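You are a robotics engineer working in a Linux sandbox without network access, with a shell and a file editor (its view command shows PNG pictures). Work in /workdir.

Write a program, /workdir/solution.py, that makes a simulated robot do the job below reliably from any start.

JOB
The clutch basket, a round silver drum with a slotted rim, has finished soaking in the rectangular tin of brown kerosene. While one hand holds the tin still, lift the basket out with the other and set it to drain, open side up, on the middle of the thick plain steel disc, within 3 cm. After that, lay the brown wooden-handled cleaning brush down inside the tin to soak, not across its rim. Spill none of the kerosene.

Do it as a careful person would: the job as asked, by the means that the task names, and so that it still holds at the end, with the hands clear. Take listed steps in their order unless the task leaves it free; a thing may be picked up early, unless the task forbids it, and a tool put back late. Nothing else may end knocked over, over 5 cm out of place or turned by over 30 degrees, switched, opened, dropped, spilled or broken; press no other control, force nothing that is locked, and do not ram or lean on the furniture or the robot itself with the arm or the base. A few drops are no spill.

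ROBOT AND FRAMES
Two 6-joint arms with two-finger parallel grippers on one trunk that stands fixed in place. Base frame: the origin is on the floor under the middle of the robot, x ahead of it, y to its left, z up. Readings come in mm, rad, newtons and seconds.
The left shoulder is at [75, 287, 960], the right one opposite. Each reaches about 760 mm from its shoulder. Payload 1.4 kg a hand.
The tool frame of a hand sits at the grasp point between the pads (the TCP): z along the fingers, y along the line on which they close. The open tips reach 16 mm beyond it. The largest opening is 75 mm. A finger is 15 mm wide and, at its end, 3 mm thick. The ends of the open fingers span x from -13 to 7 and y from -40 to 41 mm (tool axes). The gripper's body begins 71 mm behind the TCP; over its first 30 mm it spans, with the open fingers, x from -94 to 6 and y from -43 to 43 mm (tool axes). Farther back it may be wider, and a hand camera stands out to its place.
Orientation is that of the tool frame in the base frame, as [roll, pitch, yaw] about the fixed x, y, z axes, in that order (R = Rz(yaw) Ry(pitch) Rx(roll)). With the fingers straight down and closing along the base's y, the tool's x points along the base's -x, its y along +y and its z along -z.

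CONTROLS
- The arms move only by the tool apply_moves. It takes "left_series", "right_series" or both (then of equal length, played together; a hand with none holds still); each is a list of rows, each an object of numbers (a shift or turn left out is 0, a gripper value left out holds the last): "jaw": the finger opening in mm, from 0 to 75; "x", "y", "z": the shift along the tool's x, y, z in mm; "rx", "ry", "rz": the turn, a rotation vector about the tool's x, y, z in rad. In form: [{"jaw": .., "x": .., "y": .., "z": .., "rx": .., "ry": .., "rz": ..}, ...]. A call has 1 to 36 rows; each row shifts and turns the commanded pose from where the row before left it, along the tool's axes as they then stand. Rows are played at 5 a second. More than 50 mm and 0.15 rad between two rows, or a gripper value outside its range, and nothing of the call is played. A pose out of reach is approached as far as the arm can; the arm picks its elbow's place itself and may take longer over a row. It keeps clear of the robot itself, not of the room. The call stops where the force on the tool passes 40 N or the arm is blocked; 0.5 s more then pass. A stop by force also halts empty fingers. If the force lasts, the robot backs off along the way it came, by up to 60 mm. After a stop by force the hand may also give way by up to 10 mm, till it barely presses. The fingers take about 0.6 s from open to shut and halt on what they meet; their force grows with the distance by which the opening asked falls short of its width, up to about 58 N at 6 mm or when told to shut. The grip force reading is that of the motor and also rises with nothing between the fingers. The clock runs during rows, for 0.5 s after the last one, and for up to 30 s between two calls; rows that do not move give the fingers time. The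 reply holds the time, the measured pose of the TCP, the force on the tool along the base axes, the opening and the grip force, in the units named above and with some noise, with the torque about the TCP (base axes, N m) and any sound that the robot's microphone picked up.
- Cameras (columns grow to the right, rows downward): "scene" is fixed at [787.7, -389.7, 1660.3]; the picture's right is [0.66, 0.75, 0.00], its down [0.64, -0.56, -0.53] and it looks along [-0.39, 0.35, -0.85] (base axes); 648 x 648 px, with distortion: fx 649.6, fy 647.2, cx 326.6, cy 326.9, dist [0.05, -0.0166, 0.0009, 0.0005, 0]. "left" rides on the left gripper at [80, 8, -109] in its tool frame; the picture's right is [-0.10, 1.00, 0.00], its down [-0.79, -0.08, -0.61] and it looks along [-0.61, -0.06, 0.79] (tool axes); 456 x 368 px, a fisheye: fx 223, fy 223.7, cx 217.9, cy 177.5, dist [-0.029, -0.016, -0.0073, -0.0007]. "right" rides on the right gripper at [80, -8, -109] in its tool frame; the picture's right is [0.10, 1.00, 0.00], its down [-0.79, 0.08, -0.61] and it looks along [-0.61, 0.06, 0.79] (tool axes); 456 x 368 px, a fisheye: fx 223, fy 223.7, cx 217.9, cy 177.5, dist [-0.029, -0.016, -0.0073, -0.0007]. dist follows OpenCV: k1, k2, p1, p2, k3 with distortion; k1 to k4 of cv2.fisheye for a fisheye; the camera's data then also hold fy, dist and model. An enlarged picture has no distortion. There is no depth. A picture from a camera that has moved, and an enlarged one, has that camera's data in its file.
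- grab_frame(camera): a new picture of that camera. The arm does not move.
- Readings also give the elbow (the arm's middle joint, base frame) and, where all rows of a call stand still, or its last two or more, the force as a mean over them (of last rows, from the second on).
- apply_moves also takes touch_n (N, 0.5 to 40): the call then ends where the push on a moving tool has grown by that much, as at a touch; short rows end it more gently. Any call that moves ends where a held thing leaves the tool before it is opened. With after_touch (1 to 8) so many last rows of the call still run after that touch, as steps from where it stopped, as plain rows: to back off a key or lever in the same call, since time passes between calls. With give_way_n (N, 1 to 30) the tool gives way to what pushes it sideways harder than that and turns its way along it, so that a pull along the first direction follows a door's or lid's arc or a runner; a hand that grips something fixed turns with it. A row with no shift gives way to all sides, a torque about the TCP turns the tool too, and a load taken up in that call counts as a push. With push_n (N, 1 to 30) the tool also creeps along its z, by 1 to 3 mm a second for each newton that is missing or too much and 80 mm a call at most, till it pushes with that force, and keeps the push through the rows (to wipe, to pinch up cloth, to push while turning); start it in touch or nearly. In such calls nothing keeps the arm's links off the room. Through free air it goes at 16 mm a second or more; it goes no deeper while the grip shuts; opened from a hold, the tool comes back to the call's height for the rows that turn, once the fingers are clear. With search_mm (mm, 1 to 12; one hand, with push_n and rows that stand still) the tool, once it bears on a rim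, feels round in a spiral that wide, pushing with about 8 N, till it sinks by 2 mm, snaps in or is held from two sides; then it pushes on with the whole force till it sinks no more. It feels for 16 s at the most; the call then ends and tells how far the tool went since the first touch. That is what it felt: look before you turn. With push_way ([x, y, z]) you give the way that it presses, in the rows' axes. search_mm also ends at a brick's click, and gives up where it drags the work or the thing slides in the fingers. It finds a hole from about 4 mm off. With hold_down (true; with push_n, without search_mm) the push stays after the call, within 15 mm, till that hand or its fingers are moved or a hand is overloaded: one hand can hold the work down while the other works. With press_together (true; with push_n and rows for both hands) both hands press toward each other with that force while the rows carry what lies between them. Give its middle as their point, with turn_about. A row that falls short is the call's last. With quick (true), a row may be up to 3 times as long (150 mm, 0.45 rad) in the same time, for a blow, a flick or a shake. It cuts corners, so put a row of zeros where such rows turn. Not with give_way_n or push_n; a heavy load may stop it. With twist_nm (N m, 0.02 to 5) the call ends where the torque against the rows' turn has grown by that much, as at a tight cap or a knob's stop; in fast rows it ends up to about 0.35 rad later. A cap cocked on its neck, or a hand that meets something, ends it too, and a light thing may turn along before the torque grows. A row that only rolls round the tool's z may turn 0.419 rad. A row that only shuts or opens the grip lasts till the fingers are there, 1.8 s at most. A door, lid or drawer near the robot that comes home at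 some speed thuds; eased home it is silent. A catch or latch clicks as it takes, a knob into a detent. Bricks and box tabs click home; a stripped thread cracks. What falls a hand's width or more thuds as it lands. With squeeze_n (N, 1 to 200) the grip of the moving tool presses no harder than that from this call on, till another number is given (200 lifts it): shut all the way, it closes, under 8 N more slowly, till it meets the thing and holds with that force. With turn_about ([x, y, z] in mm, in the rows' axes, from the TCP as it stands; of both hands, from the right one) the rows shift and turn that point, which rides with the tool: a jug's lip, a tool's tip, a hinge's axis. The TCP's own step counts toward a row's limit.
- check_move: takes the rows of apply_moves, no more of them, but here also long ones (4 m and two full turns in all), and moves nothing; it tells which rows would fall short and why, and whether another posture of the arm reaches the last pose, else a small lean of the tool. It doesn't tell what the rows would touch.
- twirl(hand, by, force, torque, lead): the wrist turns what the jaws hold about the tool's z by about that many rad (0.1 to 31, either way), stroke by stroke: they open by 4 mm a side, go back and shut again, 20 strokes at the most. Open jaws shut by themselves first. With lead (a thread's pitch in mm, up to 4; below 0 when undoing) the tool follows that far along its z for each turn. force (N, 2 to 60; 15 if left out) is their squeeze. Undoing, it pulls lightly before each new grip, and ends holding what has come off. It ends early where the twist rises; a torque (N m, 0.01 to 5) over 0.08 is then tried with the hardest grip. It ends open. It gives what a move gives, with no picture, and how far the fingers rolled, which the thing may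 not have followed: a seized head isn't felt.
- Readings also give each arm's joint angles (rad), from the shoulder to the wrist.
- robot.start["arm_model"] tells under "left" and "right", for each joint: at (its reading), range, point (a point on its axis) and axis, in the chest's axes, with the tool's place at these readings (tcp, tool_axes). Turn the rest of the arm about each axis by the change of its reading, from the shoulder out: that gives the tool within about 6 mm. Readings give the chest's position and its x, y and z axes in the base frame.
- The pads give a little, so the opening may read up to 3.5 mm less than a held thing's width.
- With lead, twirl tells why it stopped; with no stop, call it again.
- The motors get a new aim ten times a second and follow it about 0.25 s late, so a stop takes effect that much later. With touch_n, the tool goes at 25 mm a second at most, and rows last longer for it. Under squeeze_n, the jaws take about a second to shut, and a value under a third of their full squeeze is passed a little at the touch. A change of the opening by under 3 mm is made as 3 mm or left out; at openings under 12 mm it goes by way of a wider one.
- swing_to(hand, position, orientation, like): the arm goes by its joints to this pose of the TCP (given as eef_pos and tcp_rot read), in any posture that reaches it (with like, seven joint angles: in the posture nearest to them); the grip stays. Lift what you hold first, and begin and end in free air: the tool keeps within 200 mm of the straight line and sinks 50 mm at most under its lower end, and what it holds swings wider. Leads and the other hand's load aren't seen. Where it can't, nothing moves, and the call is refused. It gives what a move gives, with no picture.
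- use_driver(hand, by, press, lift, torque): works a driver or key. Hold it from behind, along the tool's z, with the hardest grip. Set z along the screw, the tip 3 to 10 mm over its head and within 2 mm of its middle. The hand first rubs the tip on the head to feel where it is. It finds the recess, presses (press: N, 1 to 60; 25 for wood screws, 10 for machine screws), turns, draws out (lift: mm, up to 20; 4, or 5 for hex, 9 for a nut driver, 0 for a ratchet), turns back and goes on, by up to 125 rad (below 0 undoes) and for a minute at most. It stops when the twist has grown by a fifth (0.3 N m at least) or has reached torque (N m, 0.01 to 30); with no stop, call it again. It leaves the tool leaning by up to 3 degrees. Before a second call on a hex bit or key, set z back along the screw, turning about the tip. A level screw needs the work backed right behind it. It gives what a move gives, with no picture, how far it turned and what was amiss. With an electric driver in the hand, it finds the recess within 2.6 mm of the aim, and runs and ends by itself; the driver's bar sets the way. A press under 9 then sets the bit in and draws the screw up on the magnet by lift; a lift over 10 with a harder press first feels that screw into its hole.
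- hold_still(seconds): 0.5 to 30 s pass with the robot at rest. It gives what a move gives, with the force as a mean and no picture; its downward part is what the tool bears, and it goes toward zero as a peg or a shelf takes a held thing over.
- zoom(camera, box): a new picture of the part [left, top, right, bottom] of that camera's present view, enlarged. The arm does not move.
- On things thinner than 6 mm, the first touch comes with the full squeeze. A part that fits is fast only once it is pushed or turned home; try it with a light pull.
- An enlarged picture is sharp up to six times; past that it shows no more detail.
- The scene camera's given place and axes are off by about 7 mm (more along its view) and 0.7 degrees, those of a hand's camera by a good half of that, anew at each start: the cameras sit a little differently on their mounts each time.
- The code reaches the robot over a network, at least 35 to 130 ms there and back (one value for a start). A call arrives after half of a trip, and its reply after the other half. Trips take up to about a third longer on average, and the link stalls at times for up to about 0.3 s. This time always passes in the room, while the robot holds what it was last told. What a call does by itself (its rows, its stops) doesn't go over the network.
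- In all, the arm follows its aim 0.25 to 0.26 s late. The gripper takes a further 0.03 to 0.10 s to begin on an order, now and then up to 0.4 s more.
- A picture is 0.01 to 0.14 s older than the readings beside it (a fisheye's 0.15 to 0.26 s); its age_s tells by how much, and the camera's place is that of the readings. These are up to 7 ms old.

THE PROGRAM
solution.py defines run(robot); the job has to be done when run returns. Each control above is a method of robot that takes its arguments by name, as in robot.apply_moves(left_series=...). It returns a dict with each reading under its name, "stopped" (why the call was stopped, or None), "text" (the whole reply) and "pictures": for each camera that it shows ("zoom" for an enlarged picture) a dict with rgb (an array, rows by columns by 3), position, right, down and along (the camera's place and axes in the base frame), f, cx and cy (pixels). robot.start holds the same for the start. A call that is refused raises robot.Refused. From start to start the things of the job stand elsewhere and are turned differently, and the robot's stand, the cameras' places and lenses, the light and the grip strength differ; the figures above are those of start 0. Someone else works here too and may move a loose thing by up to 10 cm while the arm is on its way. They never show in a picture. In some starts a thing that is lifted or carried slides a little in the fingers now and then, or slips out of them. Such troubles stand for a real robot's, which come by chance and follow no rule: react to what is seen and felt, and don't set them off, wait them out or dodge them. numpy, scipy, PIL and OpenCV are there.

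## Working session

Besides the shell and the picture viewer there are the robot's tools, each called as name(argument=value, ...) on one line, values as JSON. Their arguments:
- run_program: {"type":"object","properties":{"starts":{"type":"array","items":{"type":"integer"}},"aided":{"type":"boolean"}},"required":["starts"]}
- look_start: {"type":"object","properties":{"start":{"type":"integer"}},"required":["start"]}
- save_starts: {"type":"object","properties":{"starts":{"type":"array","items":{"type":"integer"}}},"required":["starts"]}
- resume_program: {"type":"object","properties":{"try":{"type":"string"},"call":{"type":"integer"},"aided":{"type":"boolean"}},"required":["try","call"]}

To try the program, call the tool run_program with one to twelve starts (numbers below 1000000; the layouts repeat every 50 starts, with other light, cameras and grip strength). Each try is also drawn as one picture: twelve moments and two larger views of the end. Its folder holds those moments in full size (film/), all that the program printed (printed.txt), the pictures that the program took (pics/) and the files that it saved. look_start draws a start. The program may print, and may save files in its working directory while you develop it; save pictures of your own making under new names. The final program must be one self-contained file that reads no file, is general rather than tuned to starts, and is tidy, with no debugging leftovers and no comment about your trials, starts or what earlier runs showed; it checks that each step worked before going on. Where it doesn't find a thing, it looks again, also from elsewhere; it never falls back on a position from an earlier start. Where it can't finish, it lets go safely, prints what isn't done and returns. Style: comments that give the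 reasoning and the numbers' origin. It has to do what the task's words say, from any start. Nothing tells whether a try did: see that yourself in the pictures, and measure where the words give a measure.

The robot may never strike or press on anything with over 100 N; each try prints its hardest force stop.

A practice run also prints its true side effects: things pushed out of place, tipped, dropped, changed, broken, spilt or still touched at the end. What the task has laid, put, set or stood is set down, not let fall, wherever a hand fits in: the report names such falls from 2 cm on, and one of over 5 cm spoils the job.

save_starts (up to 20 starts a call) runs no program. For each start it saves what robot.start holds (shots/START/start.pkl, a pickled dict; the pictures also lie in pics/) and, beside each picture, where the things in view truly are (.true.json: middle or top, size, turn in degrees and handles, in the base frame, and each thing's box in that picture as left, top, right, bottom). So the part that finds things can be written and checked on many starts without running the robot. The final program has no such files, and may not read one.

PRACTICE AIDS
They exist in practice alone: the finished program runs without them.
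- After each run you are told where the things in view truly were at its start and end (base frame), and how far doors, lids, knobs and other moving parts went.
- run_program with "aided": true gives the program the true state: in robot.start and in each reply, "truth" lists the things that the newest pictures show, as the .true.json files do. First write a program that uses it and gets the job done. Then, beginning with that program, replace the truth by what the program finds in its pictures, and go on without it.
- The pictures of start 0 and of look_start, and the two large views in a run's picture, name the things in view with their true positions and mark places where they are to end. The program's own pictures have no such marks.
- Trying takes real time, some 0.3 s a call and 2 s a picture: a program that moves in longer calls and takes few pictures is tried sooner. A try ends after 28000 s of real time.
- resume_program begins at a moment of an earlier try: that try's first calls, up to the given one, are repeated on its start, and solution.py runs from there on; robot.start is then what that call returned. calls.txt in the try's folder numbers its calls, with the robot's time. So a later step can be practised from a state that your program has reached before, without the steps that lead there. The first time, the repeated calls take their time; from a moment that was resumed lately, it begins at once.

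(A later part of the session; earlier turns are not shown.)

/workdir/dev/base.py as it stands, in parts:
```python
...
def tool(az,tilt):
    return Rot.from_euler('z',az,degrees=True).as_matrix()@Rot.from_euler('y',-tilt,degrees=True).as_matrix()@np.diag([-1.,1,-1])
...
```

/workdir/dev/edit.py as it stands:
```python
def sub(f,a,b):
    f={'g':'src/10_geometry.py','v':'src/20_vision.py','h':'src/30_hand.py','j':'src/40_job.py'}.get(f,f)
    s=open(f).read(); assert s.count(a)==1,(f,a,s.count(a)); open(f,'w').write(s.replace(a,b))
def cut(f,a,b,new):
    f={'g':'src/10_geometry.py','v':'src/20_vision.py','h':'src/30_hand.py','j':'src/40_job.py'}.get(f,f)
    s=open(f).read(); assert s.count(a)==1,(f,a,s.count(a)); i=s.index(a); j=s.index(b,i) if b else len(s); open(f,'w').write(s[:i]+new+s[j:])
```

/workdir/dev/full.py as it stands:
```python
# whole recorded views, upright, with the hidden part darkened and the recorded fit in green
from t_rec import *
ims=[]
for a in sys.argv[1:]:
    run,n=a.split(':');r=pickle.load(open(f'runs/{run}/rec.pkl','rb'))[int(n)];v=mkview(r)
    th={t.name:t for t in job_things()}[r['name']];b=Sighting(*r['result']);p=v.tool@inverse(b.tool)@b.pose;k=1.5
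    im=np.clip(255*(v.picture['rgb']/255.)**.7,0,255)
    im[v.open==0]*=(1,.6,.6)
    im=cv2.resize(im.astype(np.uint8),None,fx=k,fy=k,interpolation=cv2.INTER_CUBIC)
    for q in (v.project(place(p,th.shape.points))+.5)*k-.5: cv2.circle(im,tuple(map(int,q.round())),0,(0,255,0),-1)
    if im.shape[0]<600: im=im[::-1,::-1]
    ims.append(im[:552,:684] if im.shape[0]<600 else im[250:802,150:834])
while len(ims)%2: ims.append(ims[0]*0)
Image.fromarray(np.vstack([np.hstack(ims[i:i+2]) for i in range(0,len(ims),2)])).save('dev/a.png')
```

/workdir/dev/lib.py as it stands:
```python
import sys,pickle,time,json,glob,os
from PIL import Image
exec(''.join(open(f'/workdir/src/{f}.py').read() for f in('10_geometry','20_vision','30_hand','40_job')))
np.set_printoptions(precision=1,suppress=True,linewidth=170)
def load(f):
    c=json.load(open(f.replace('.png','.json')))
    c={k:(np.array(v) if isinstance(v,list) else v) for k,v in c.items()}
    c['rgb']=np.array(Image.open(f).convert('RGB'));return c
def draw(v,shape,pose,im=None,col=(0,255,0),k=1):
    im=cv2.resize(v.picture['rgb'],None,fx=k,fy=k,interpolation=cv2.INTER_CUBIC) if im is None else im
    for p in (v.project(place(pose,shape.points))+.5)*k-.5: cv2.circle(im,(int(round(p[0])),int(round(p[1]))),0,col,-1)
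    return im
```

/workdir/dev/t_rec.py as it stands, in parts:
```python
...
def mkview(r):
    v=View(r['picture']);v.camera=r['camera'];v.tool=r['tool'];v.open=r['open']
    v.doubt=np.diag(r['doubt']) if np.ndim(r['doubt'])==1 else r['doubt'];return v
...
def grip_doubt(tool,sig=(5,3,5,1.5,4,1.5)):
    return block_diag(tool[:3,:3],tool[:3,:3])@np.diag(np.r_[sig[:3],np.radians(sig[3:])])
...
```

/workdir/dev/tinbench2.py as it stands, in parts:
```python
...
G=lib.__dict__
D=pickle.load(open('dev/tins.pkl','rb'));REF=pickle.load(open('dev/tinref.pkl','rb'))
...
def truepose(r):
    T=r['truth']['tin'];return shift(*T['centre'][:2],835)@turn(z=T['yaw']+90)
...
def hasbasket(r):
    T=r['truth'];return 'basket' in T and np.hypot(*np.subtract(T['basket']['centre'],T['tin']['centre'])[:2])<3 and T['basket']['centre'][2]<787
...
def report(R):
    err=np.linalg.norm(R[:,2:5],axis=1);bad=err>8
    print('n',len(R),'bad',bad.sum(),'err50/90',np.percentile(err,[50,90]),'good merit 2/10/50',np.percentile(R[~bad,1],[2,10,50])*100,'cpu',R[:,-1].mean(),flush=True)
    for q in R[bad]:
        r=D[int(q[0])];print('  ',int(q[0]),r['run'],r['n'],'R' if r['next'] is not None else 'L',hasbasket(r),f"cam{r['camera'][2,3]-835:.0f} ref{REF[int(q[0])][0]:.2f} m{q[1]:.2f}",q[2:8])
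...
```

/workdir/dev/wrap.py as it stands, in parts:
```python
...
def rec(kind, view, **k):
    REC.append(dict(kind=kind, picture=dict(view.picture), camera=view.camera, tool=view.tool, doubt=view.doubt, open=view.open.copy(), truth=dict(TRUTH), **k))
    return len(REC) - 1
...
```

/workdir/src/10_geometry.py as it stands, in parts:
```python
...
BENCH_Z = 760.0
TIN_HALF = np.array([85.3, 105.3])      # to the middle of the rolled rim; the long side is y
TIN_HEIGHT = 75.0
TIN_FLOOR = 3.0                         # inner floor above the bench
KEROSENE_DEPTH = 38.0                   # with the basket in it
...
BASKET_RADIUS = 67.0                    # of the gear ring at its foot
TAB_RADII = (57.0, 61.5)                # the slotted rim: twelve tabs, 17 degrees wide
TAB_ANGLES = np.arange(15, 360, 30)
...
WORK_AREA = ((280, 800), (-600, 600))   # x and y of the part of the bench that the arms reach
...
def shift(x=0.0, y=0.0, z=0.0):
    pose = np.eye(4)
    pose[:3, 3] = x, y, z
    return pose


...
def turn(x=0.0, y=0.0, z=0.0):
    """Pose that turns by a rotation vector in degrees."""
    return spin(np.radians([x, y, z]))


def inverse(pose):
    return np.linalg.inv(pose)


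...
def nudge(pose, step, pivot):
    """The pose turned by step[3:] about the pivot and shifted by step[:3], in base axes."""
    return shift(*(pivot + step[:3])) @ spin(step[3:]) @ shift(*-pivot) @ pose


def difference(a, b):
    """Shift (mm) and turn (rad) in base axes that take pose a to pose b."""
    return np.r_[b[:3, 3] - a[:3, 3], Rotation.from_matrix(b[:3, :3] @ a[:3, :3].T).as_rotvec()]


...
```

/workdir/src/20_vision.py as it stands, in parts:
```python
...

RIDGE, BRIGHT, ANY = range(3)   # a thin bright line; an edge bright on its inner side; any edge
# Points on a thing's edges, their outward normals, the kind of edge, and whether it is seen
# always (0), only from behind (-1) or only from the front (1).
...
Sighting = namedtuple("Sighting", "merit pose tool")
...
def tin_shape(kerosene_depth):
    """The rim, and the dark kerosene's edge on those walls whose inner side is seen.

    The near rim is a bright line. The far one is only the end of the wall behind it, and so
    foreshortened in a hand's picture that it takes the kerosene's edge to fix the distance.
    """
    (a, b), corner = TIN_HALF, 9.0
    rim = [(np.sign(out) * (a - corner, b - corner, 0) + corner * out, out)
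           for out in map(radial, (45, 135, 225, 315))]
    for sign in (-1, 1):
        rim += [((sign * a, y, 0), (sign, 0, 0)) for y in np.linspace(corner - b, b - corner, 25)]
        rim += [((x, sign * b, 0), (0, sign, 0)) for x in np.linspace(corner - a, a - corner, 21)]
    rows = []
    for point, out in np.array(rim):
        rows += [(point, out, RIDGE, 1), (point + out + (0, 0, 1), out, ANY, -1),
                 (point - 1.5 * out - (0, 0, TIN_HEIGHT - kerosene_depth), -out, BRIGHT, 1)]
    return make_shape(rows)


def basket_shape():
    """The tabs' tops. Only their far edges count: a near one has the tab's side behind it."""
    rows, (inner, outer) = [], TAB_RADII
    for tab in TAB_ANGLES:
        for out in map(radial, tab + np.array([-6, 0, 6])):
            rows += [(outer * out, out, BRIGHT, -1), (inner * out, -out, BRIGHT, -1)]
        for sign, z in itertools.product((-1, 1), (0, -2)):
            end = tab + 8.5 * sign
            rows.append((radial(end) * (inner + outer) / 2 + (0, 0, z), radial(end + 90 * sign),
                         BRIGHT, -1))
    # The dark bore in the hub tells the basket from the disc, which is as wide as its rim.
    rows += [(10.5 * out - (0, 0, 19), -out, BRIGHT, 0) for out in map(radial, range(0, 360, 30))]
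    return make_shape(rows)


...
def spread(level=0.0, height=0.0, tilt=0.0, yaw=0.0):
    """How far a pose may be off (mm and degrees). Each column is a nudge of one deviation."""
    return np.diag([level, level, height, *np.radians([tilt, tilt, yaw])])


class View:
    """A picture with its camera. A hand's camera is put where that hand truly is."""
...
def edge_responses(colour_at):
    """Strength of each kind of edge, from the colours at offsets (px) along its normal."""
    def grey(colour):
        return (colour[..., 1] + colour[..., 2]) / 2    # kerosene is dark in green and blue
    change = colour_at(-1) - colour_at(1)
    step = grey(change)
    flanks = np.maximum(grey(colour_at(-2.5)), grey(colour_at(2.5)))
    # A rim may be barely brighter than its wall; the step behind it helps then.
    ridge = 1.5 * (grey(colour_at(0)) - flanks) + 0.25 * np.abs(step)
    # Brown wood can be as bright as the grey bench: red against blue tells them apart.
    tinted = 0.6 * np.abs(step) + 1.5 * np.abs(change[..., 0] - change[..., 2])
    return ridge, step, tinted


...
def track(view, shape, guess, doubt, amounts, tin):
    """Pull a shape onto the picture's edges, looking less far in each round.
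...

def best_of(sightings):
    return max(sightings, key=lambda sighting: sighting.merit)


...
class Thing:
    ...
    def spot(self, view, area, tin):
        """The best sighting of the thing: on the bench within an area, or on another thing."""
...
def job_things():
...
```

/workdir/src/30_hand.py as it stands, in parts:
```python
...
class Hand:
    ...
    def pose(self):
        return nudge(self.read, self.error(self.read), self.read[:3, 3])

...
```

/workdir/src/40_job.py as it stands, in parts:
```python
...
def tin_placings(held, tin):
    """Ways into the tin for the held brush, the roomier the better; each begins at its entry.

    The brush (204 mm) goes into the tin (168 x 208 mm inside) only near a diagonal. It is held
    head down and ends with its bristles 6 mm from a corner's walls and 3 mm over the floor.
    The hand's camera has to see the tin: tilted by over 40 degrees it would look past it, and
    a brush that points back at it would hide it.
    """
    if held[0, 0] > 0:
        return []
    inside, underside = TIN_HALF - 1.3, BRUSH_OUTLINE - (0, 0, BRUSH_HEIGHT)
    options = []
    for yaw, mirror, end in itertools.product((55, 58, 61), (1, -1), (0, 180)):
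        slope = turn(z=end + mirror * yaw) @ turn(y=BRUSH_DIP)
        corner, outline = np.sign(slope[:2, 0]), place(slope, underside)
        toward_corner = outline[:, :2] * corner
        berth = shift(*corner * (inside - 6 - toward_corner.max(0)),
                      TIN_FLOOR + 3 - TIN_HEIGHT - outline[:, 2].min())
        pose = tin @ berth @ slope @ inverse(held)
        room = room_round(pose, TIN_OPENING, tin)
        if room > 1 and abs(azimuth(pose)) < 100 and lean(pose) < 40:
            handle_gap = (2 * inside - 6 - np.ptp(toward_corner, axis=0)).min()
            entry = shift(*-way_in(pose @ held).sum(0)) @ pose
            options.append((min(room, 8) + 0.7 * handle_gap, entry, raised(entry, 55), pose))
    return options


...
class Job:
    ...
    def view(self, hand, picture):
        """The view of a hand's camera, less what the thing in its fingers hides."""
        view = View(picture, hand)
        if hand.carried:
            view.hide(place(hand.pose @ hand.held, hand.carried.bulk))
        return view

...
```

```bash
cd /workdir && cat > dev/x.py <<'E'
from tinbench2 import *
def mk(frac,k):
  def fit(view, shape, guess, thing_doubt, tin=None, tries=1):
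    doubt = block_diag(thing_doubt, view.doubt)
    scatter = np.random.default_rng(0).normal(size=(tries, doubt.shape[1])) * 0.7
    scatter[0] = 0
    best=(-9,None)
    for n,start in enumerate(scatter):
        if n>frac*tries: start=best[1]+k*start
        amounts, score, seen = G['track'](view, shape, guess, doubt, start, tin)
        m=score * np.sqrt(seen) - 0.002 * amounts @ amounts
        if m>best[0]: best=(m,amounts)
    nudges = doubt @ best[1]
    hand_error = nudge(np.eye(4), nudges[6:], view.tool[:3, 3])
    return Sighting(best[0],nudge(guess, nudges[:6], guess[:3, 3]),inverse(hand_error) @ view.tool)
  return fit
idx=[i for i,r in enumerate(D) if r['run']=='022_start34']+[40,57,58,60,84,96,117,123,156,324,312,231,93]
for frac,k in ((1,0),(.5,.4),(.5,.7),(.3,.5)):
    G['fit']=mk(frac,k)
    with Pool(2) as p: R=np.array(p.map(one,idx,1))
    print(frac,k,'mean merit',R[:,1].mean().round(3));report(R)
E
time python3 dev/x.py
```

```text
1 0 mean merit 0.554
n 33 bad 13 err50/90 [ 5.4 16.1] good merit 2/10/50 [41.6 44.  63.8] cpu 2.568617419
   358 022_start34 8 L True cam144 ref0.55 m0.41 [-13.7  -0.7  -5.5  -0.8   1.   -1.6]
   359 022_start34 10 L True cam109 ref0.65 m0.57 [ 5.6  3.3 -5.2 -1.5  0.4 -0.9]
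   362 022_start34 13 L True cam146 ref0.67 m0.51 [14.6  0.6 -5.5 -1.2  2.5 -2.9]
   363 022_start34 14 L True cam144 ref0.55 m0.46 [ 22.5  -1.8 -10.5  -1.8   4.   -4.1]
   367 022_start34 19 L True cam144 ref0.66 m0.50 [13.3  0.8 -6.  -1.3  2.1 -2.8]
   368 022_start34 20 L True cam144 ref0.54 m0.42 [ 14.4  24.9 -10.6  -3.2   3.2  -6.4]
   369 022_start34 22 L True cam111 ref0.65 m0.58 [ 5.9  3.2 -5.8 -1.7  0.4 -0.8]
   370 022_start34 23 L True cam111 ref0.68 m0.58 [  5.7 -13.8  -6.2   0.5  -0.8   0.9]
   372 022_start34 25 L True cam147 ref0.66 m0.48 [12.7  0.2 -5.  -1.   2.3 -2.8]
   40 015_start2 13 R True cam95 ref0.56 m0.51 [10.5  3.4  2.1 -0.5  2.6 -1. ]
   57 015_start3 8 R True cam92 ref0.46 m0.45 [ 6.1 -9.6 -1.7  1.6  0.9  1.1]
   58 015_start3 10 R True cam52 ref0.46 m0.38 [11.5 -2.3 -4.1  1.4  0.7  1.6]
   60 015_start3 14 R True cam54 ref0.55 m0.39 [11.1 -9.3 -8.2  1.1 -2.7  1.9]
0.5 0.4 mean merit 0.573
n 33 bad 5 err50/90 [ 2.3 11.7] good merit 2/10/50 [46.6 51.3 63.3] cpu 2.6186781711212115
   360 022_start34 11 L True cam108 ref0.69 m0.34 [-12.7   1.2 -14.4  -0.9   5.2  -1.3]
   370 022_start34 23 L True cam111 ref0.68 m0.35 [-16.6   0.2 -13.4  -0.6   5.1  -0.6]
   371 022_start34 24 L True cam71 ref0.63 m0.31 [ -6.9  -1.8 -18.6   0.4   4.8  -0.5]
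   40 015_start2 13 R True cam95 ref0.56 m0.51 [10.4  3.3  2.  -0.5  2.6 -1. ]
   57 015_start3 8 R True cam92 ref0.46 m0.44 [ 6.1 -9.9 -2.1  1.8  0.8  1.3]
0.5 0.7 mean merit 0.601
n 33 bad 3 err50/90 [2.2 7.1] good merit 2/10/50 [46.9 52.4 63.8] cpu 2.5492579018484847
   371 022_start34 24 L True cam71 ref0.63 m0.31 [ -6.9  -1.8 -18.1   0.4   5.   -0.5]
   40 015_start2 13 R True cam95 ref0.56 m0.51 [10.4  3.3  2.1 -0.5  2.6 -1. ]
   57 015_start3 8 R True cam92 ref0.46 m0.44 [ 6.1 -9.9 -2.1  1.8  0.8  1.3]
0.3 0.5 mean merit 0.525
n 33 bad 11 err50/90 [ 2.6 19.9] good merit 2/10/50 [47.9 52.8 64.1] cpu 2.557875555121212
   354 022_start34 4 L True cam110 ref0.71 m0.35 [ 34.1  -3.1 -22.5   1.    8.9   1.1]
   356 022_start34 6 L True cam72 ref0.62 m0.29 [15.2 -3.2 -9.6  3.   8.6 -0.7]
   359 022_start34 10 L True cam109 ref0.65 m0.35 [173.9 -17.9 -16.6   4.7   2.9 -89. ]
   360 022_start34 11 L True cam108 ref0.69 m0.34 [-12.7   1.3 -14.5  -0.9   5.1  -1.3]
   361 022_start34 12 L True cam71 ref0.61 m0.31 [  2.5  -2.1 -16.3   1.2   6.6  -0.7]
   365 022_start34 17 L True cam110 ref0.69 m0.32 [200.6  -4.1 -20.    3.5   3.  -89.5]
   366 022_start34 18 L True cam70 ref0.64 m0.30 [  3.5  -1.9 -17.2   0.7   6.6  -0.5]
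   371 022_start34 24 L True cam71 ref0.63 m0.31 [ -6.7  -1.8 -18.7   0.4   4.8  -0.5]
   40 015_start2 13 R True cam95 ref0.56 m0.51 [10.4  3.3  2.1 -0.5  2.6 -1. ]
   57 015_start3 8 R True cam92 ref0.46 m0.44 [ 6.1 -9.9 -2.1  1.8  0.8  1.3]
   58 015_start3 10 R True cam52 ref0.46 m0.38 [12.  -2.3 -4.3  1.5  0.7  1.7]
real	2m57.481s
user	5m38.301s
sys	0m2.985s
```

```bash
cd /workdir && cat > dev/x.py <<'E'
from tinbench2 import *
def mk(s,frac,k,mult):
  def fit(view, shape, guess, thing_doubt, tin=None, tries=1):
    tries=int(tries*mult)
    doubt = block_diag(thing_doubt, view.doubt)
    scatter = np.random.default_rng(1).normal(size=(tries, doubt.shape[1]))
    scatter[0] = 0
    best=(-9,None)
    for n,start in enumerate(scatter):
        start=best[1]+k*start if n>frac*tries else s*start
        amounts, score, seen = G['track'](view, shape, guess, doubt, start, tin)
        m=score * np.sqrt(seen) - 0.002 * amounts @ amounts
        if m>best[0]: best=(m,amounts)
    nudges = doubt @ best[1]
    hand_error = nudge(np.eye(4), nudges[6:], view.tool[:3, 3])
    return Sighting(best[0],nudge(guess, nudges[:6], guess[:3, 3]),inverse(hand_error) @ view.tool)
  return fit
idx=[i for i,r in enumerate(D) if r['run']=='022_start34']+[40,57,58,60,84,96,117,123,156,324,312,231,93]
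for a in ((.7,.7,.5,1),(1,.7,.5,1),(1,.7,.5,2),(.8,.7,.5,2)):
    G['fit']=mk(*a)
    with Pool(2) as p: R=np.array(p.map(one,idx,1))
    print(a,'mean merit',R[:,1].mean().round(3));report(R)
E
time python3 dev/x.py
```

```text
(0.7, 0.7, 0.5, 1) mean merit 0.611
n 33 bad 2 err50/90 [2.3 6. ] good merit 2/10/50 [47.  52.7 63.7] cpu 2.5417128138484846
   40 015_start2 13 R True cam95 ref0.56 m0.51 [10.5  3.3  2.  -0.5  2.6 -1. ]
   57 015_start3 8 R True cam92 ref0.46 m0.44 [  6.3 -10.   -2.2   1.8   0.8   1.4]
(1, 0.7, 0.5, 1) mean merit 0.611
n 33 bad 2 err50/90 [1.8 6. ] good merit 2/10/50 [47.  52.7 63.6] cpu 2.4739352887272728
   40 015_start2 13 R True cam95 ref0.56 m0.51 [10.4  3.3  2.1 -0.5  2.6 -1. ]
   57 015_start3 8 R True cam92 ref0.46 m0.44 [  6.2 -10.   -2.1   1.8   0.8   1.4]
(1, 0.7, 0.5, 2) mean merit 0.611
n 33 bad 2 err50/90 [2.  5.9] good merit 2/10/50 [47.2 52.7 63.7] cpu 4.637306060454546
   40 015_start2 13 R True cam95 ref0.56 m0.51 [10.4  3.4  2.1 -0.5  2.6 -1. ]
   57 015_start3 8 R True cam92 ref0.46 m0.45 [ 6.  -9.8 -1.9  1.7  0.8  1.2]
(0.8, 0.7, 0.5, 2) mean merit 0.611
n 33 bad 2 err50/90 [1.9 5.9] good merit 2/10/50 [47.2 52.7 63.7] cpu 4.604495614363636
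   40 015_start2 13 R True cam95 ref0.56 m0.51 [10.2  3.2  2.  -0.5  2.5 -1. ]
   57 015_start3 8 R True cam92 ref0.46 m0.44 [  6.3 -10.   -2.2   1.8   0.8   1.4]
real	4m5.280s
user	7m49.134s
sys	0m2.845s
```

```bash
cd /workdir && cat > /tmp/e.py <<'E'
from edit import *
cut('v','def fit(','def best_of','''def fit(view, shape, guess, thing_doubt, tin=None, tries=1):
    """Best of some tracks from scattered starts. Straying far from the guess costs merit.

    The last starts lie round the best so far, which may have one side on a wrong edge.
    """
    doubt = block_diag(thing_doubt, view.doubt)
    scatter = np.random.default_rng(0).normal(size=(tries, doubt.shape[1]))
    scatter[0] = 0
    best, best_merit = None, -np.inf
    for number, start in enumerate(scatter):
        start = best + 0.5 * start if number > 0.7 * tries else 0.85 * start
        amounts, score, seen = track(view, shape, guess, doubt, start, tin)
        merit = score * np.sqrt(seen) - 0.002 * amounts @ amounts
        if merit > best_merit:
            best, best_merit = amounts, merit
    nudges = doubt @ best
    hand_error = nudge(np.eye(4), nudges[6:], view.tool[:3, 3])
    return Sighting(best_merit, nudge(guess, nudges[:6], guess[:3, 3]), inverse(hand_error) @ view.tool)


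''')
E
PYTHONPATH=dev python3 /tmp/e.py; cat > dev/x.py <<'E'
from tinbench2 import *
B=basket_shape()
def one(i):
    r=D[i];v=mkview(r);t=REF[i][1]
    v.camera=t@inverse(v.tool)@v.camera;v.tool=t;v.doubt=spread()
    tin=truepose(r);T=r['truth']['basket'];g=shift(*T['centre'][:2],806)@turn(z=T['yaw']+90)
    out=[]
    for k in (1,1.01,1.02,1.03,1.04):
        b=fit(v,B._replace(points=B.points*(k,k,1)),g,spread(8,8,0,3),tin,12)
        out.append([b.merit*100,*(b.pose[:3,3]-g[:3,3])])
    return out
idx=[i for i in range(len(D)) if hasbasket(D[i]) and REF[i][0]>.55 and D[i]['run']!='022_start34']
with Pool(2) as p: R=np.array(p.map(one,idx,1))
right=np.array([D[i]['next'] is not None for i in idx]);cam=np.array([D[i]['camera'][2,3]-835 for i in idx])
for nm,m in (('L',~right),('R hi',right&(cam>80)),('R lo',right&(cam<=80))):
    print(nm,m.sum())
    for j,k in enumerate((1,1.01,1.02,1.03,1.04)): print('  ',k,np.median(R[m,j],0),R[m,j].std(0))
E
time python3 dev/x.py
```

```text
L 102
   1 [71.3 -3.7  4.1  6.2] [7.2 1.  0.7 1.3]
   1.01 [71.9 -2.5  3.2  4.9] [7.  0.9 0.7 1.1]
   1.02 [72.2 -1.3  2.2  3.7] [6.9 0.8 0.8 0.9]
   1.03 [72.6 -0.1  1.3  2.4] [6.9 0.6 0.8 0.9]
   1.04 [72.7  1.2  0.3  1.1] [6.9 0.6 0.9 0.8]
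R hi 60
   1 [69.3 -4.6 -0.5  6.2] [4.1 1.2 1.4 0.8]
   1.01 [69.8 -3.2 -0.3  4.9] [4.  1.1 1.2 0.8]
   1.02 [70.2 -1.8 -0.2  3.6] [4.  1.  1.  0.8]
   1.03 [70.4 -0.4 -0.   2.4] [3.8 1.  0.8 0.8]
   1.04 [70.7  1.1  0.2  1. ] [3.8 1.  0.7 0.8]
R lo 8
   1 [54.9 -7.2  0.   4.7] [2.1 0.8 0.6 0.2]
   1.01 [55.6 -6.4  0.3  4.1] [2.  0.8 0.5 0.3]
   1.02 [55.9 -5.1  0.6  3.4] [1.9 0.9 0.5 0.3]
   1.03 [56.3 -3.6  0.9  2.6] [1.8 1.1 0.5 0.3]
   1.04 [56.6 -2.   1.2  1.9] [1.9 1.  0.5 0.4]
real	0m35.560s
user	1m9.300s
sys	0m0.410s
```

```bash
cd /workdir && cat > dev/t_scene.py <<'E'
from lib import *
from multiprocessing import Pool
def scaled(shape,k): return shape._replace(points=shape.points*k)
def one(s):
    st=pickle.load(open(f'shots/{s}/start.pkl','rb'));v=View(st['pictures']['scene'])
    T={t['name'].split()[-1]:t for t in json.load(open(glob.glob(f'shots/{s}/pics/*scene*.true.json')[0]))['things']}
    out=[];tin,basket,disc,brush=job_things()
    for th in (tin,disc,basket,brush):
        b=th.spot(v,WORK_AREA,None if th is tin else tin.pose);th.pose=b.pose
        d=v.doubt; v.doubt=spread()
        ks=np.arange(.94,1.065,.005)
        ms=np.array([fit(v,scaled(th.shape,(k,k,1)),b.pose,spread(8,0,0,3),None if th is tin else tin.pose,2).merit for k in ks])
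        w=np.maximum(ms-ms.max()+.05,0)
        v.doubt=d
        out.append([b.merit+.1,(w@ks)/w.sum(),np.hypot(*(b.pose[:2,3]-T[th.name]['centre'][:2]))/100])
    return out
with Pool(2) as p: R=np.array(p.map(one,range(40),1))*100
for j,n in enumerate(('tin','disc','basket','brush')):
    print(n,'merit min/10/50',np.percentile(R[:,j,0],[0,10,50]),'k',R[:,j,1].mean().round(2),R[:,j,1].std().round(2),'rel disc',(R[:,j,1]-R[:,1,1]).mean().round(2),(R[:,j,1]-R[:,1,1]).std().round(2),'off max',R[:,j,2].max().round())
E
time python3 dev/t_scene.py
```

```text
tin merit min/10/50 [38.2 56.3 70.4] k 98.0 1.38 rel disc -1.66 0.81 off max 34.0
disc merit min/10/50 [83.3 91.6 96. ] k 99.66 1.0 rel disc 0.0 0.0 off max 20.0
basket merit min/10/50 [56.1 63.  77.3] k 102.32 1.08 rel disc 2.66 0.54 off max 26.0
brush merit min/10/50 [55.3 77.2 85.5] k 100.79 1.26 rel disc 1.13 0.89 off max 30.0
real	2m26.660s
user	4m31.207s
sys	0m10.709s
```

```bash
cd /workdir && cat > /tmp/e.py <<'E'
from edit import *
sub('v','''RIDGE, BRIGHT, ANY = range(3)   # a thin bright line; an edge bright on its inner side; any edge
''','''# Kinds of edge: a thin bright line; a step bright on its inner side; any step; a line or a step.
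RIDGE, BRIGHT, ANY, EITHER = range(4)
''')
sub('v','(point + out + (0, 0, 1), out, ANY, -1)','(point + (0, 0, 0.5), out, EITHER, -1)')
sub('v','return ridge, step, tinted','return ridge, step, tinted, np.maximum(ridge, tinted)')
E
PYTHONPATH=dev python3 /tmp/e.py; time python3 dev/t_scene.py
```

```text
tin merit min/10/50 [59.3 63.6 71.6] k 98.62 1.07 rel disc -1.03 0.5 off max 23.0
disc merit min/10/50 [83.3 91.6 96. ] k 99.66 1.0 rel disc 0.0 0.0 off max 20.0
basket merit min/10/50 [56.1 62.1 78.4] k 102.32 1.09 rel disc 2.67 0.57 off max 26.0
brush merit min/10/50 [55.3 76.  85.5] k 100.78 1.27 rel disc 1.12 0.89 off max 30.0
real	2m24.507s
user	4m26.832s
sys	0m11.636s
```

```bash
cd /workdir && cat > /tmp/e.py <<'E'
from edit import *
sub('g','TIN_HALF = np.array([85.3, 105.3])','TIN_HALF = np.array([84.2, 104.0])')
sub('g','TIN_FLOOR = 3.0','TIN_FLOOR = 4.0')
sub('g','TAB_RADII = (57.0, 61.5)','TAB_RADII = (58.3, 63.0)')
sub('v','rows += [(10.5 * out','rows += [(10.8 * out')
sub('j','(168 x 208 mm inside)','(166 x 205 mm inside)')
E
PYTHONPATH=dev python3 /tmp/e.py; cut -c1-175 runs/022_start23/log.txt | sed -n '5,200p' | grep -v "spot tin right" | head -75
```

```text
  0.0 FAKE early disc [ 641.8 -164.1  786. ] y-0 p-0 r0
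  0.0 FAKE early brush [617.8 328.8 772.5] y-48 p-1 r0
 13.8 left plan [448.7 127.9 825. ] az0 t37
 17.4 #4 spot tin left m0.42 [501.7  23.9 835. ] y0 p-0 r0 hand [-0.7 -0.3 -2.2  0.2 -2.7 -0.8] T[510.0, 20.0, 797.0] y-90.0 s0
 22.9 #5 spot tin left m0.34 [498.8  20.7 835. ] y-0 p-0 r0 hand [ 0.   0.  -0.1 -0.  -0.  -0.1] T[510.0, 20.0, 797.0] y-90.0 s0
 26.2 #6 spot tin left m0.42 [505.3  21.9 835. ] y0 p-0 r0 hand [-1.4  0.8 -0.8 -0.4 -1.1 -0.2] T[510.0, 20.0, 797.0] y-90.0 s0
 33.3 left lowered [454.8 127.  825. ] az0 t37 [-0.5  0.4 -0.9  0.1  0.3  0.2]
 37.0 left grip 3.6
 38.4 right plan [498.2 -31.  815.8] az-15 t37
 41.9 #8 spot basket right m0.47 [506.7  19.9 806. ] y-5 p-0 r0 hand [-0.1  0.1 -1.7 -0.2 -0.1 -0.1] T[510.0, 20.0, 785.0] y-90.0 s0
 47.0 #10 spot basket right m0.47 [512.2  17.8 807.1] y-5 p2 r1 hand [-0.1  0.1 -0.2 -0.  -0.  -0. ] T[510.0, 20.0, 785.0] y-90.0 s0
 50.6 right lowered [491.9 -37.8 805.8] az-20 t29 [ 1.1  0.1 -1.4  0.4  0.1  0.1]
 53.8 right touch -4.7 [ 3.6  2.9 -4.7  0.9 -0.9  0.1]
 56.3 right grip 5.3
 60.2 right MISS [492.9 -36.3 806.2] az-20 t30 [-5.2 -3.6 -5.4 -1.   1.3  0.2] [-0.2 -2.3 -0.6 -1.6  0.4 -0.1]
 67.6 right plan [ 618.3 -215.9  818.7] az-20 t32
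 73.9 #11 held basket m0.32 [ 637.3 -162.6  903.9] y-5 p0 r-1 slid [ 0.2 -1.  -4.6 -0.4  0.1  0.1] open 5.3 T[632.0, -159.0, 879.0] y-91.0 s4
 73.9 #12 spot disc right m0.56 [ 556.9 -168.3  786. ] y-1 p-0 r0 hand [ 0.2  0.1 -2.7 -0.3 -0.3 -0.1] T[554.0, -176.0, 773.0] y-159.0 s0
 76.1 #13 held basket m0.31 [ 553.  -166.2  904.8] y-4 p0 r-0 slid [ 0.4 -0.3 -0.2  0.3 -0.3  0.1] open 5.3 T[548.0, -164.0, 883.0] y-91.0 s3
 76.1 #14 spot disc right m0.55 [ 557.9 -173.5  786. ] y-1 p-0 r0 hand [-0.1  0.3  1.2  0.   0.1  0. ] T[554.0, -176.0, 773.0] y-159.0 s0
 76.1 FAKE late disc [ 62.8 -77.8   0. ]
 84.0 right lowered [ 596.9 -302.1  833.4] az-19 t32 [ 0.2 -1.  -0.5 -0.   0.  -0.1]
 86.1 right touch 4.6 [ 3.  -0.2  4.6  0.2 -1.   0.1]
 89.1 right release [ 598.7 -303.5  825.8] az-19 t32
 92.0 #15 spot basket right m0.24 [ 610.3 -264.7  806. ] y-4 p-0 r0 hand [ 0.1  0.1  1.4  0.1 -0.   0. ] T[617.0, -257.0, 797.0] y-95.0 s14
 94.4 #16 spot basket right m0.29 [ 621.6 -251.2  806. ] y-3 p-0 r0 hand [-1.1  0.5  3.3  1.5 -0.6 -0.9] T[617.0, -257.0, 797.0] y-95.0 s14
100.8 #17 spot disc right m0.15 [ 670.2 -225.5  786. ] y-2 p-0 r0 hand [ 0.  -0.1  0.4 -0.  -0.  -0. ] T[554.0, -176.0, 773.0] y-159.0 s0
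102.0 right plan [ 609.2 -193.2  799.4] az12 t26
105.4 #18 spot basket right m0.25 [ 611.6 -237.9  806. ] y-4 p-0 r0 hand [-0.   0.1  0.8  0.   0.1 -0.2] T[617.0, -257.0, 797.0] y-95.0 s14
107.9 #19 spot basket right m0.31 [ 620.6 -254.6  806. ] y-4 p-0 r0 hand [-0.1  1.2  5.4  1.3 -4.6  2.3] T[617.0, -257.0, 797.0] y-95.0 s14
117.9 #20 spot basket right m0.20 [ 617.7 -258.1  806. ] y-5 p-0 r0 hand [ 0.2  0.2  3.1 -0.3 -0.3  0.2] T[617.0, -257.0, 797.0] y-95.0 s14
122.6 #21 spot basket right m0.30 [ 620.2 -253.7  806. ] y-4 p-0 r0 hand [ 0.2 -0.4  3.   0.7  0.1 -0. ] T[617.0, -257.0, 797.0] y-95.0 s14
134.7   ! lower something is in the way of the right hand
137.8 right plan [ 609.2 -195.5  799.4] az11 t29
139.9 #22 spot basket right m0.26 [ 620.9 -255.4  806. ] y-5 p-0 r0 hand [-0.   0.1  0.4 -0.   0.   0.1] T[619.0, -258.0, 797.0] y-96.0 s14
142.2 #23 spot basket right m0.34 [ 622.6 -255.1  806. ] y-5 p-0 r0 hand [-1.   0.5 -0.2 -0.6  0.7  0.6] T[619.0, -258.0, 797.0] y-96.0 s14
151.2 #24 spot basket right m0.20 [ 619.4 -259.6  806. ] y-5 p-0 r0 hand [ 0.2  0.3  2.3 -0.2 -0.2  0.2] T[619.0, -258.0, 797.0] y-96.0 s14
157.1 #25 spot basket right m0.30 [ 623.7 -251.7  806. ] y-4 p-0 r0 hand [-0.6 -1.1  3.  -4.2 -3.5 -1.1] T[619.0, -258.0, 797.0] y-96.0 s14
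169.3   ! lower something is in the way of the right hand
172.7 right plan [ 612.7 -193.5  799.3] az11 t32
174.9 #26 spot basket right m0.43 [ 630.9 -262.6  834.4] y-13 p6 r9 hand [-0.3  0.2 -0.9 -0.1  0.1 -0. ] T[628.0, -257.0, 796.0] y-101.0 s13
174.9 right plan [ 601.9 -313.   820.9] az-29 t27
179.8 #27 spot basket right m0.59 [ 634.7 -268.2  834.1] y-13 p7 r8 hand [-0.2  0.3  0.1  0.1  0.1  0.1] T[628.0, -257.0, 796.0] y-101.0 s13
184.0 #28 spot basket right m0.56 [ 635.1 -265.6  830.3] y-12 p7 r8 hand [-0.  -0.2  0.6  0.  -0.  -0.1] T[628.0, -257.0, 796.0] y-101.0 s13
189.9 right lowered [ 609.5 -322.2  851.4] az-28 t27 [ 0.2 -0.3 -0.9 -0.   0.2  0. ]
194.2 right lowered [ 607.2 -317.4  822.9] az-28 t27 [ 2.   0.7  1.5 -0.1 -0.5  0.1]
196.8 right grip 5.2
210.1 right plan [ 590.5 -300.   823.6] az-27 t35
212.2 #29 held basket m0.28 [ 616.2 -247.9  899.9] y-13 p1 r-0 slid [ 0.6  0.5 -3.9 -0.5  0.8 -0.1] open 5.3 T[609.0, -244.0, 863.0] y-101.0 s6
212.2 #30 spot disc right m0.18 [ 586.7 -173.5  786. ] y-2 p-0 r0 hand [-0.1 -0.  -1.2 -0.3  0.   0. ] T[554.0, -176.0, 773.0] y-159.0 s0
214.8   ! play the right hand stopped short: stopped in row 4 (right hand): the held thing left the tool; the commanded pose is now the measured one
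214.8   ! move the right hand stopped short: stopped in row 4 (right hand): the held thing left the tool; the commanded pose is now the measured one
217.0 right release [ 547.4 -262.3  981.7] az-27 t42
217.9 #31 spot basket right m0.50 [ 560.4 -283.   831.1] y-27 p2 r13 hand [ 0.3  1.9 -1.  -0.6  1.  -1.1] T[554.0, -280.0, 797.0] y-113.0 s14
221.8 right plan [ 504.8 -298.9  816.6] az-73 t20
226.3 #32 spot basket right m0.57 [ 554.3 -289.9  833. ] y-25 p2 r13 hand [ 0.4  0.4 -0.3  0.1 -0.1  0.1] T[554.0, -280.0, 797.0] y-113.0 s14
230.6 #33 spot basket right m0.55 [ 555.3 -291.   830.3] y-25 p2 r13 hand [-0.1  0.1  0.4  0.  -0.   0. ] T[554.0, -280.0, 797.0] y-113.0 s14
233.4 right lowered [ 497.8 -316.1  849.7] az-71 t20 [ 1.1 -0.8 -0.3  0.2 -0.  -0.1]
238.7 right lowered [ 499.8 -309.8  821.5] az-71 t20 [ 0.7 -0.2  0.2  0.1 -0.1 -0. ]
241.1 right grip 5.3
251.8 right plan [ 564.9 -266.5  822.6] az-71 t29
254.1 #34 held basket m0.22 [ 604.6 -245.4  901.9] y-25 p2 r2 slid [-0.6  0.6 -4.2  3.3  1.2 -0.2] open 5.3 T[600.0, -242.0, 864.0] y-114.0 s6
254.1 #35 spot disc right m0.33 [ 574.8 -183.2  786. ] y-2 p-0 r0 hand [ 0.1 -0.1 -2.3 -0.3  0.  -0. ] T[554.0, -176.0, 773.0] y-159.0 s0
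257.4 #36 held basket m0.29 [ 573.3 -174.9  896.5] y-26 p1 r-1 slid [-0.1  2.9 -7.6 -0.4  1.4 -0.5] open 5.3 T[569.0, -172.0, 863.0] y-113.0 s6
257.4 #37 spot disc right m0.61 [ 564.9 -183.1  786. ] y-2 p-0 r0 hand [-0.2 -0.  -1.3 -0.1  0.1  0. ] T[554.0, -176.0, 773.0] y-159.0 s0
265.6 right lowered [ 509.3 -201.4  838.7] az-70 t29 [ 1.1  0.8  2.4  0.2 -0.5  0.1]
267.7 right touch 8.3 [ 2.2  1.4  8.3  0.3 -0.9  0. ]
270.1 right release [ 510.6 -198.5  836.4] az-70 t30
272.8 #38 spot basket right m0.50 [ 565.8 -175.6  838.1] y-26 p-4 r1 hand [ 0.1 -0.1 -1.5 -0.   0.1 -0. ] T[562.0, -175.0, 808.0] y-114.0 s0
272.8 #39 spot disc right m0.15 [ 641.6 -143.   786. ] y-3 p-0 r0 hand [ 0.   0.2  0.2  0.1 -0.1  0.1] T[554.0, -176.0, 773.0] y-159.0 s0
275.1 right plan [ 554.6 -233.8  831.3] az-11 t30
279.7 #40 spot basket right m0.48 [ 568.6 -181.8  836.1] y-27 p-3 r1 hand [ 0.1  0.  -1.1 -0.   0.1  0.1] T[562.0, -175.0, 808.0] y-114.0 s0
283.7 #41 spot basket right m0.43 [ 567.5 -176.9  832.7] y-28 p-3 r0 hand [ 0.2 -0.1 -0.6 -0.   0.   0. ] T[562.0, -175.0, 808.0] y-114.0 s0
290.8 left release [454.7 124.  822.4] az1 t37
292.8 #42 spot tin left m0.45 [506.5  21.  835. ] y0 p-0 r0 hand [-0.3  0.   0.9 -0.  -0.6 -0.1] T[510.0, 19.0, 797.0] y-90.0 s0
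```

```bash
cd /workdir && cut -c1-175 runs/022_start23/log.txt | awk '$1>290' | head -50; echo; cut -c1-175 runs/022_start36/log.txt | grep -i "disc\|release\|basket right" | tail -9
```

```text
290.8 left release [454.7 124.  822.4] az1 t37
292.8 #42 spot tin left m0.45 [506.5  21.  835. ] y0 p-0 r0 hand [-0.3  0.   0.9 -0.  -0.6 -0.1] T[510.0, 19.0, 797.0] y-90.0 s0
294.5 left plan [597.7 351.2 776.8] az-48 t32
299.1 #43 spot brush left m0.69 [535.  295.4 772.5] y-31 p-1 r0 hand [ 0.   0.6  6.3 -0.7  0.2 -0.1] T[537.0, 292.0, 767.0] y-30.0 s1
302.8 #44 spot brush left m0.77 [533.7 292.8 772.5] y-30 p-1 r0 hand [ 0.1  0.2 -2.2  0.2  0.2 -0. ] T[537.0, 292.0, 767.0] y-30.0 s1
307.4 #45 spot brush left m0.71 [531.2 295.2 772.5] y-30 p-1 r0 hand [ 0.2 -0.2 -1.  -0.3 -0.2 -0. ] T[537.0, 292.0, 767.0] y-30.0 s1
307.4 FAKE late brush [-30.8  16.6   0. ]
310.0 left MISS [507.1 306.6 900. ] az-30 t32 [-3.3  4.9 -3.4 -0.   1.1  0.1] [ 0.4 -0.1 -1.2  1.3  1.5 -1.2]
318.3 left lowered [474.3 327.  782.8] az-30 t32 [-1.5 -0.2 -0.9 -0.   0.2  0. ]
321.6 left touch -2.8 [ 0.8  0.1 -2.8  0.1 -0.4  0.1]
324.3 left grip 20.2
327.9 #46 held brush m0.15 [502.6 313.2 900.7] y-30 p-1 r0 slid [ 1.3 -0.3  0.8  0.3  0.5 -0.1] open 20.0 T[537.0, 295.0, 892.0] y-30.0 s2
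327.9 left plan [458.   80.5 856.2] az-55 t21
333.2 #47 held brush m0.17 [475.2  55.8 905.1] y-54 p10 r0 slid [-1.2 -0.4  0.2 -0.2 -0.2  0.6] open 20.0 T[498.0, 23.0, 885.0] y-54.0 s14
333.2 #48 spot tin left m0.56 [508.5  21.5 835. ] y-1 p-0 r0 hand [-0.1 -0.   1.  -0.2  0.3  0.1] T[510.0, 19.0, 797.0] y-90.0 s0
339.9 left lowered [461.   81.8 856.2] az-56 t21 [-2.   0.6 -0.7  0.   0.4 -0.3]
349.5 left lowered [469.   70.2 807.2] az-56 t21 [-0.1  3.6  1.1  0.5  0.2  0.2]
352.4 left release [472.5  77.3 814.3] az-55 t20
354.2 left MISS [472.5  77.3 854.3] az-55 t20 [ 2.4  2.2  7.1 -0.  -0.5 -0. ] [-0.1 -0.4 -0.9  1.2  1.8 -1.2]
357.5 #49 spot tin left m0.60 [520.2   6.6 835. ] y1 p-0 r0 hand [ 0.  -0.  -0.7  0.   0.6  0.1] T[523.0, 4.0, 797.0] y-89.0 s0
357.5 #50 spot brush left m0.51 [500.7  30.3 791.2] y-54 p-7 r-1 hand [ 0.1 -0.2 -0.6 -0.1 -0.1  0. ] T[506.0, 24.0, 780.0] y-54.0 s7
363.6 left MISS [ 280.  220. 1010.] az-0 t0 [-3.3  4.7 -1.7  0.3  0.8 -0.4] [ 0.7  0.9 -0.4  1.   1.8  0.5]
363.6 cpu 79

 87.3 #14 spot disc right m0.73 [ 511.9 -267.   786. ] y-2 p-0 r0 hand [-0.2 -0.1  3.9 -0.   0.1  0. ] T[504.0, -277.0, 773.0] y80.0 s0
 87.3 FAKE late disc [-22.4 -26.9   0. ]
 99.6 right release [ 472.5 -349.6  817.9] az-18 t33
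102.7 #15 spot basket right m0.58 [ 491.1 -289.8  829. ] y-5 p-0 r0 hand [ 0.2  0.  -2.2 -0.4 -0.2 -0.1] T[486.0, -295.0, 808.0] y-92.0 s0
102.7 #16 spot disc right m0.00 [ 492.  -276.4  786. ] y-2 p-0 r0 hand [0. 0. 0. 0. 0. 0.] T[504.0, -277.0, 773.0] y80.0 s0
107.6 left release [512.7 119.  824.1] az-2 t37
141.1 left release [525.6 241.4 772.4] az-1 t19
183.6 left release [479.5 307.6 772.8] az110 t19
239.4 left release [527.7  55.7 806. ] az-57 t20
```

```bash
cd /workdir && cat > dev/x.py <<'E'
from t_rec import *
from multiprocessing import Pool
H=[]
for f in sorted(glob.glob('runs/02[02]*/rec.pkl')+glob.glob('runs/019*/rec.pkl')):
    for n,r in enumerate(pickle.load(open(f,'rb'))):
        if r['kind']=='held': H.append(dict(r,run=f.split('/')[1],n=n))
pickle.dump(H,open('dev/helds.pkl','wb'))
def one(i):
    r=H[i];v=mkview(r);th={t.name:t for t in job_things()}[r['name']];out=[]
    for sig,n in (((5,3,5,1.5,4,1.5),40),((18,3,10,1.5,6,1.5),120)):
        v.doubt=grip_doubt(v.tool,sig);b=fit(v,th.shape,r['pose'],spread(),r['tin'],n)
        p=v.tool@inverse(b.tool)@b.pose;T=r['truth'].get(r['name'])
        out+=[b.merit*100,*(difference(r['pose'],p)*[1,1,1,57,57,57]).reshape(2,3).dot(r['pose'][:3,:3] if r['name']=='brush' else np.eye(3)).ravel()]
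    return out
with Pool(2) as p: R=np.array(p.map(one,range(len(H)),1))
for name in ('basket','brush'):
    m=np.array([r['name']==name for r in H]);print(name,m.sum(),np.percentile(R[m,0],[0,5,25,50]),'median slid',np.median(R[m,1:7],0),'sd',R[m,1:7].std(0))
    for i in np.where(m)[0]:
        if R[i,0]<27 or np.linalg.norm(R[i,1:4]-R[i,8:11])>5: print('  ',H[i]['run'],H[i]['n'],R[i,:7],R[i,7:])
E
time python3 dev/x.py
```

```text
basket 66 [16.8 19.  25.3 27.6] median slid [ 1.3 -0.1 -1.  -0.3  0.2 -0.1] sd [1.6 0.9 2.5 0.5 1.3 0.2]
   019_start10 14 [25.2 -0.1 -0.1 -4.7 -0.5 -1.3 -0.1] [25.1  0.1 -0.  -4.8 -0.4 -1.3 -0.1]
   019_start20 13 [25.1 -3.2 -0.6 -2.9 -0.6 -1.8  0.1] [27.2  2.1  0.3 -6.2  1.2  4.1  0.2]
   019_start21 13 [24.6 -0.   0.5 -2.8 -0.7  0.1 -0. ] [26.8 -1.3 -0.4 -5.9  0.9  4.5 -0.3]
   019_start21 16 [26.7  0.1  0.8 -2.4 -0.9  0.6  0.1] [26.5 -0.7  0.2 -6.2  1.   4.4 -0.1]
   019_start21 19 [26.6  0.8  0.2 -0.1 -0.5 -0.7 -0. ] [26.5 -0.6 -0.7 -3.6  1.3  4.3 -0.3]
   019_start21 28 [26.9  0.8  0.3 -0.5 -0.3 -0.3  0. ] [27.2  0.8  0.3  0.1 -0.2  0.3  0. ]
   019_start28 11 [16.8 -1.9  0.1  1.4 -0.4 -2.9  0.2] [26.2 13.3 -3.2 11.   0.3  1.2 -0.1]
   019_start28 13 [23.8  4.7 -3.1 -1.4 -0.5  1.6 -0.4] [27.2 11.7 -3.4 -3.7  1.   3.9 -0. ]
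   019_start29 10 [25.2  1.  -0.5 -3.4 -0.5  0.1  0.1] [25.7  1.2 -0.3 -7.   0.5  4.2 -0.2]
   019_start35 10 [20.3  0.5 -1.3 -1.7  0.1  0.7  0. ] [25.  -0.3  0.  -2.9 -1.4 -2.9 -0.3]
   019_start37 10 [22.3  2.3 -2.6 -4.4 -1.5 -2.4 -0.1] [27.8  3.7 -1.9 -8.2 -0.2  0.5 -0.1]
   020_start0 12 [27.6  0.4  0.5  2.2  0.2  0.5 -0. ] [30.9 11.8 -2.8 12.4  2.2 11.7  0.1]
   020_start14 10 [26.9  2.6 -0.6  4.4  0.5  0.3  0.2] [27.7 14.3 -4.2 12.2  2.7  8.8 -0.1]
   020_start8 11 [20.  -0.8  0.3  1.1  0.3 -0.3  0. ] [23.2  6.7 -1.3  0.3 -0.5 -1.  -0.3]
   022_start19 13 [24.1 -1.2  1.3 -1.5 -0.4 -0.2 -0.1] [24.7 -1.9  0.9 -1.6 -0.3  0.1 -0.1]
   022_start19 17 [26.5  1.3  0.   0.3 -0.   0.1 -0.4] [25.6  1.5 -0.2  0.3  0.   0.  -0.1]
   022_start19 30 [16.9 -2.8  0.3 -7.2 -1.4 -1.4 -0.2] [ 25.4  -4.8  -0.6 -14.9  -0.5  -2.    0.1]
   022_start23 29 [27.5  1.1 -0.8 -4.1 -0.5  1.1  0. ] [30.2 10.1 -5.4 16.8  3.8  7.4  0.1]
   022_start23 36 [25.7 -0.5 -0.6 -6.9  1.   1.9  0.2] [28.2 -1.2  1.6 -7.9  0.2  0.9 -0.1]
   022_start25 12 [24.6  3.4 -1.9 -1.4 -0.3 -0.3 -0.2] [30.8 24.5 -6.3 10.9  2.   9.1 -0.3]
   022_start25 21 [26.4  2.7 -0.5 -1.3 -0.2  0.2 -0.5] [26.   2.9 -0.5 -1.4 -0.1  0.2 -0.4]
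   022_start25 25 [24.1  2.   0.2 -0.8 -0.2  0.4 -0.1] [23.6  2.2  0.3 -0.9 -0.2  0.4 -0.1]
   022_start25 27 [26.2  1.5  0.1 -0.7 -0.1  0.3 -0. ] [26.5  2.6 -0.8  3.  -2.8 -4.1  0.3]
   022_start26 13 [24.   1.1 -1.  -3.4 -1.  -0.8 -0.2] [26.3  0.4 -0.7 -6.1  0.7 -0.1 -0.3]
   022_start26 26 [18.5 -4.2  0.3 -2.7 -0.6  1.3  0.3] [35.4 15.   0.2  6.3  0.7 -6.4 -0.3]
   022_start33 23 [21.4  5.   0.9  4.8  0.6 -1.  -0.8] [ 31.3  -0.5   1.4 -19.1  -1.1   3.3  -0. ]
   022_start33 25 [18.7  2.5  0.6  2.3  0.6 -1.4  0.4] [ 32.1  -0.8   1.2 -19.5  -1.    3.3  -0.1]
   022_start36 11 [25.5 -1.8  1.7 -0.6 -0.3  0.8  0.4] [26.9  5.8 -1.3  4.3  1.7  4.7 -0.5]
brush 75 [14.4 26.  32.7 37.7] median slid [-0.1 -0.1 -0.2  0.   0.4 -0.1] sd [1.3 1.6 1.5 0.2 1.  0.4]
   020_start15 19 [26.3 -0.9  0.3  0.2  0.2  0.3  0. ] [26.  -8.8  0.7 -1.3 -0.  -3.6  0.1]
   020_start8 19 [31.3  0.8 -1.8 -4.4  0.1 -1.5 -0.2] [35.8  2.8 -1.4 -9.   0.2  1.5  0.4]
   022_start19 42 [23.2 -0.4  0.2  0.2  0.  -0.1 -0.3] [22.5 -1.2  0.2  0.4  0.   0.1 -0.3]
   022_start23 46 [14.4  1.   0.3  0.9  0.   0.7 -0.1] [21.5 10.3 -0.5  3.6  0.1  4.2 -0. ]
   022_start23 47 [17.1  1.9 -1.5  2.2  0.   3.5 -0. ] [24.8 14.2 -2.7  0.4 -0.1  7.2 -0.7]
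   022_start25 39 [25.1 -1.1 -0.4  1.1  0.1 -0.9 -0.4] [25.1 -1.5 -0.2  1.1  0.1 -0.7 -0.4]
   022_start31 40 [35.9 -1.7 -1.5  0.4 -0.1  0.   0.4] [36.8 -1.3 -1.9 -5.  -0.2  3.6  0.2]
real	1m13.161s
user	2m22.842s
sys	0m1.041s
```

```bash
cd /workdir && python3 dev/full.py 020_start0:12 022_start33:23 022_start23:46 020_start8:19; grep -h "held" runs/022_start33/log.txt | cut -c1-170
```

```text
 69.8 #12 held basket m0.34 [ 397.5 -205.7  906.3] y-1 p1 r-0 slid [ 1.7 -2.3 -0.  -0.   1.1 -0.2] open 5.4 T[398.0, -209.0, 883.0] y-90.0 s1
 73.0 #14 held basket m0.29 [ 455.9 -271.4  906.8] y-0 p-2 r-1 slid [ 0.3  0.3  1.6 -0.3 -1.5  0.3] open 5.4 T[456.0, -271.0, 880.0] y-91.0 s1
146.0 #23 held basket m0.21 [ 551.3 -314.3  901.6] y-1 p-2 r1 slid [ 1.1 -0.4  3.5  1.2 -1.8  0.6] open 6.5 T[553.0, -309.0, 880.0] y-83.0 s13
148.2 #25 held basket m0.22 [ 466.5 -282.   902. ] y-2 p0 r-0 slid [ 3.3  1.1  2.5 -0.2  0.3  0.1] open 6.5 T[466.0, -280.0, 882.0] y-83.0 s12
228.4 #36 held brush m0.36 [545.2 233.3 903.3] y35 p-2 r-1 slid [ 0.7 -2.1 -1.2  0.8 -1.6  0.5] open 20.2 T[545.0, 235.0, 898.0] y34.0 s1
235.0 #37 held brush m0.40 [534.   46.8 900. ] y-55 p12 r0 slid [-0.1  1.8 -0.8  1.3  0.6  0.3] open 20.2 T[537.0, 55.0, 896.0] y-56.0 s11
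```

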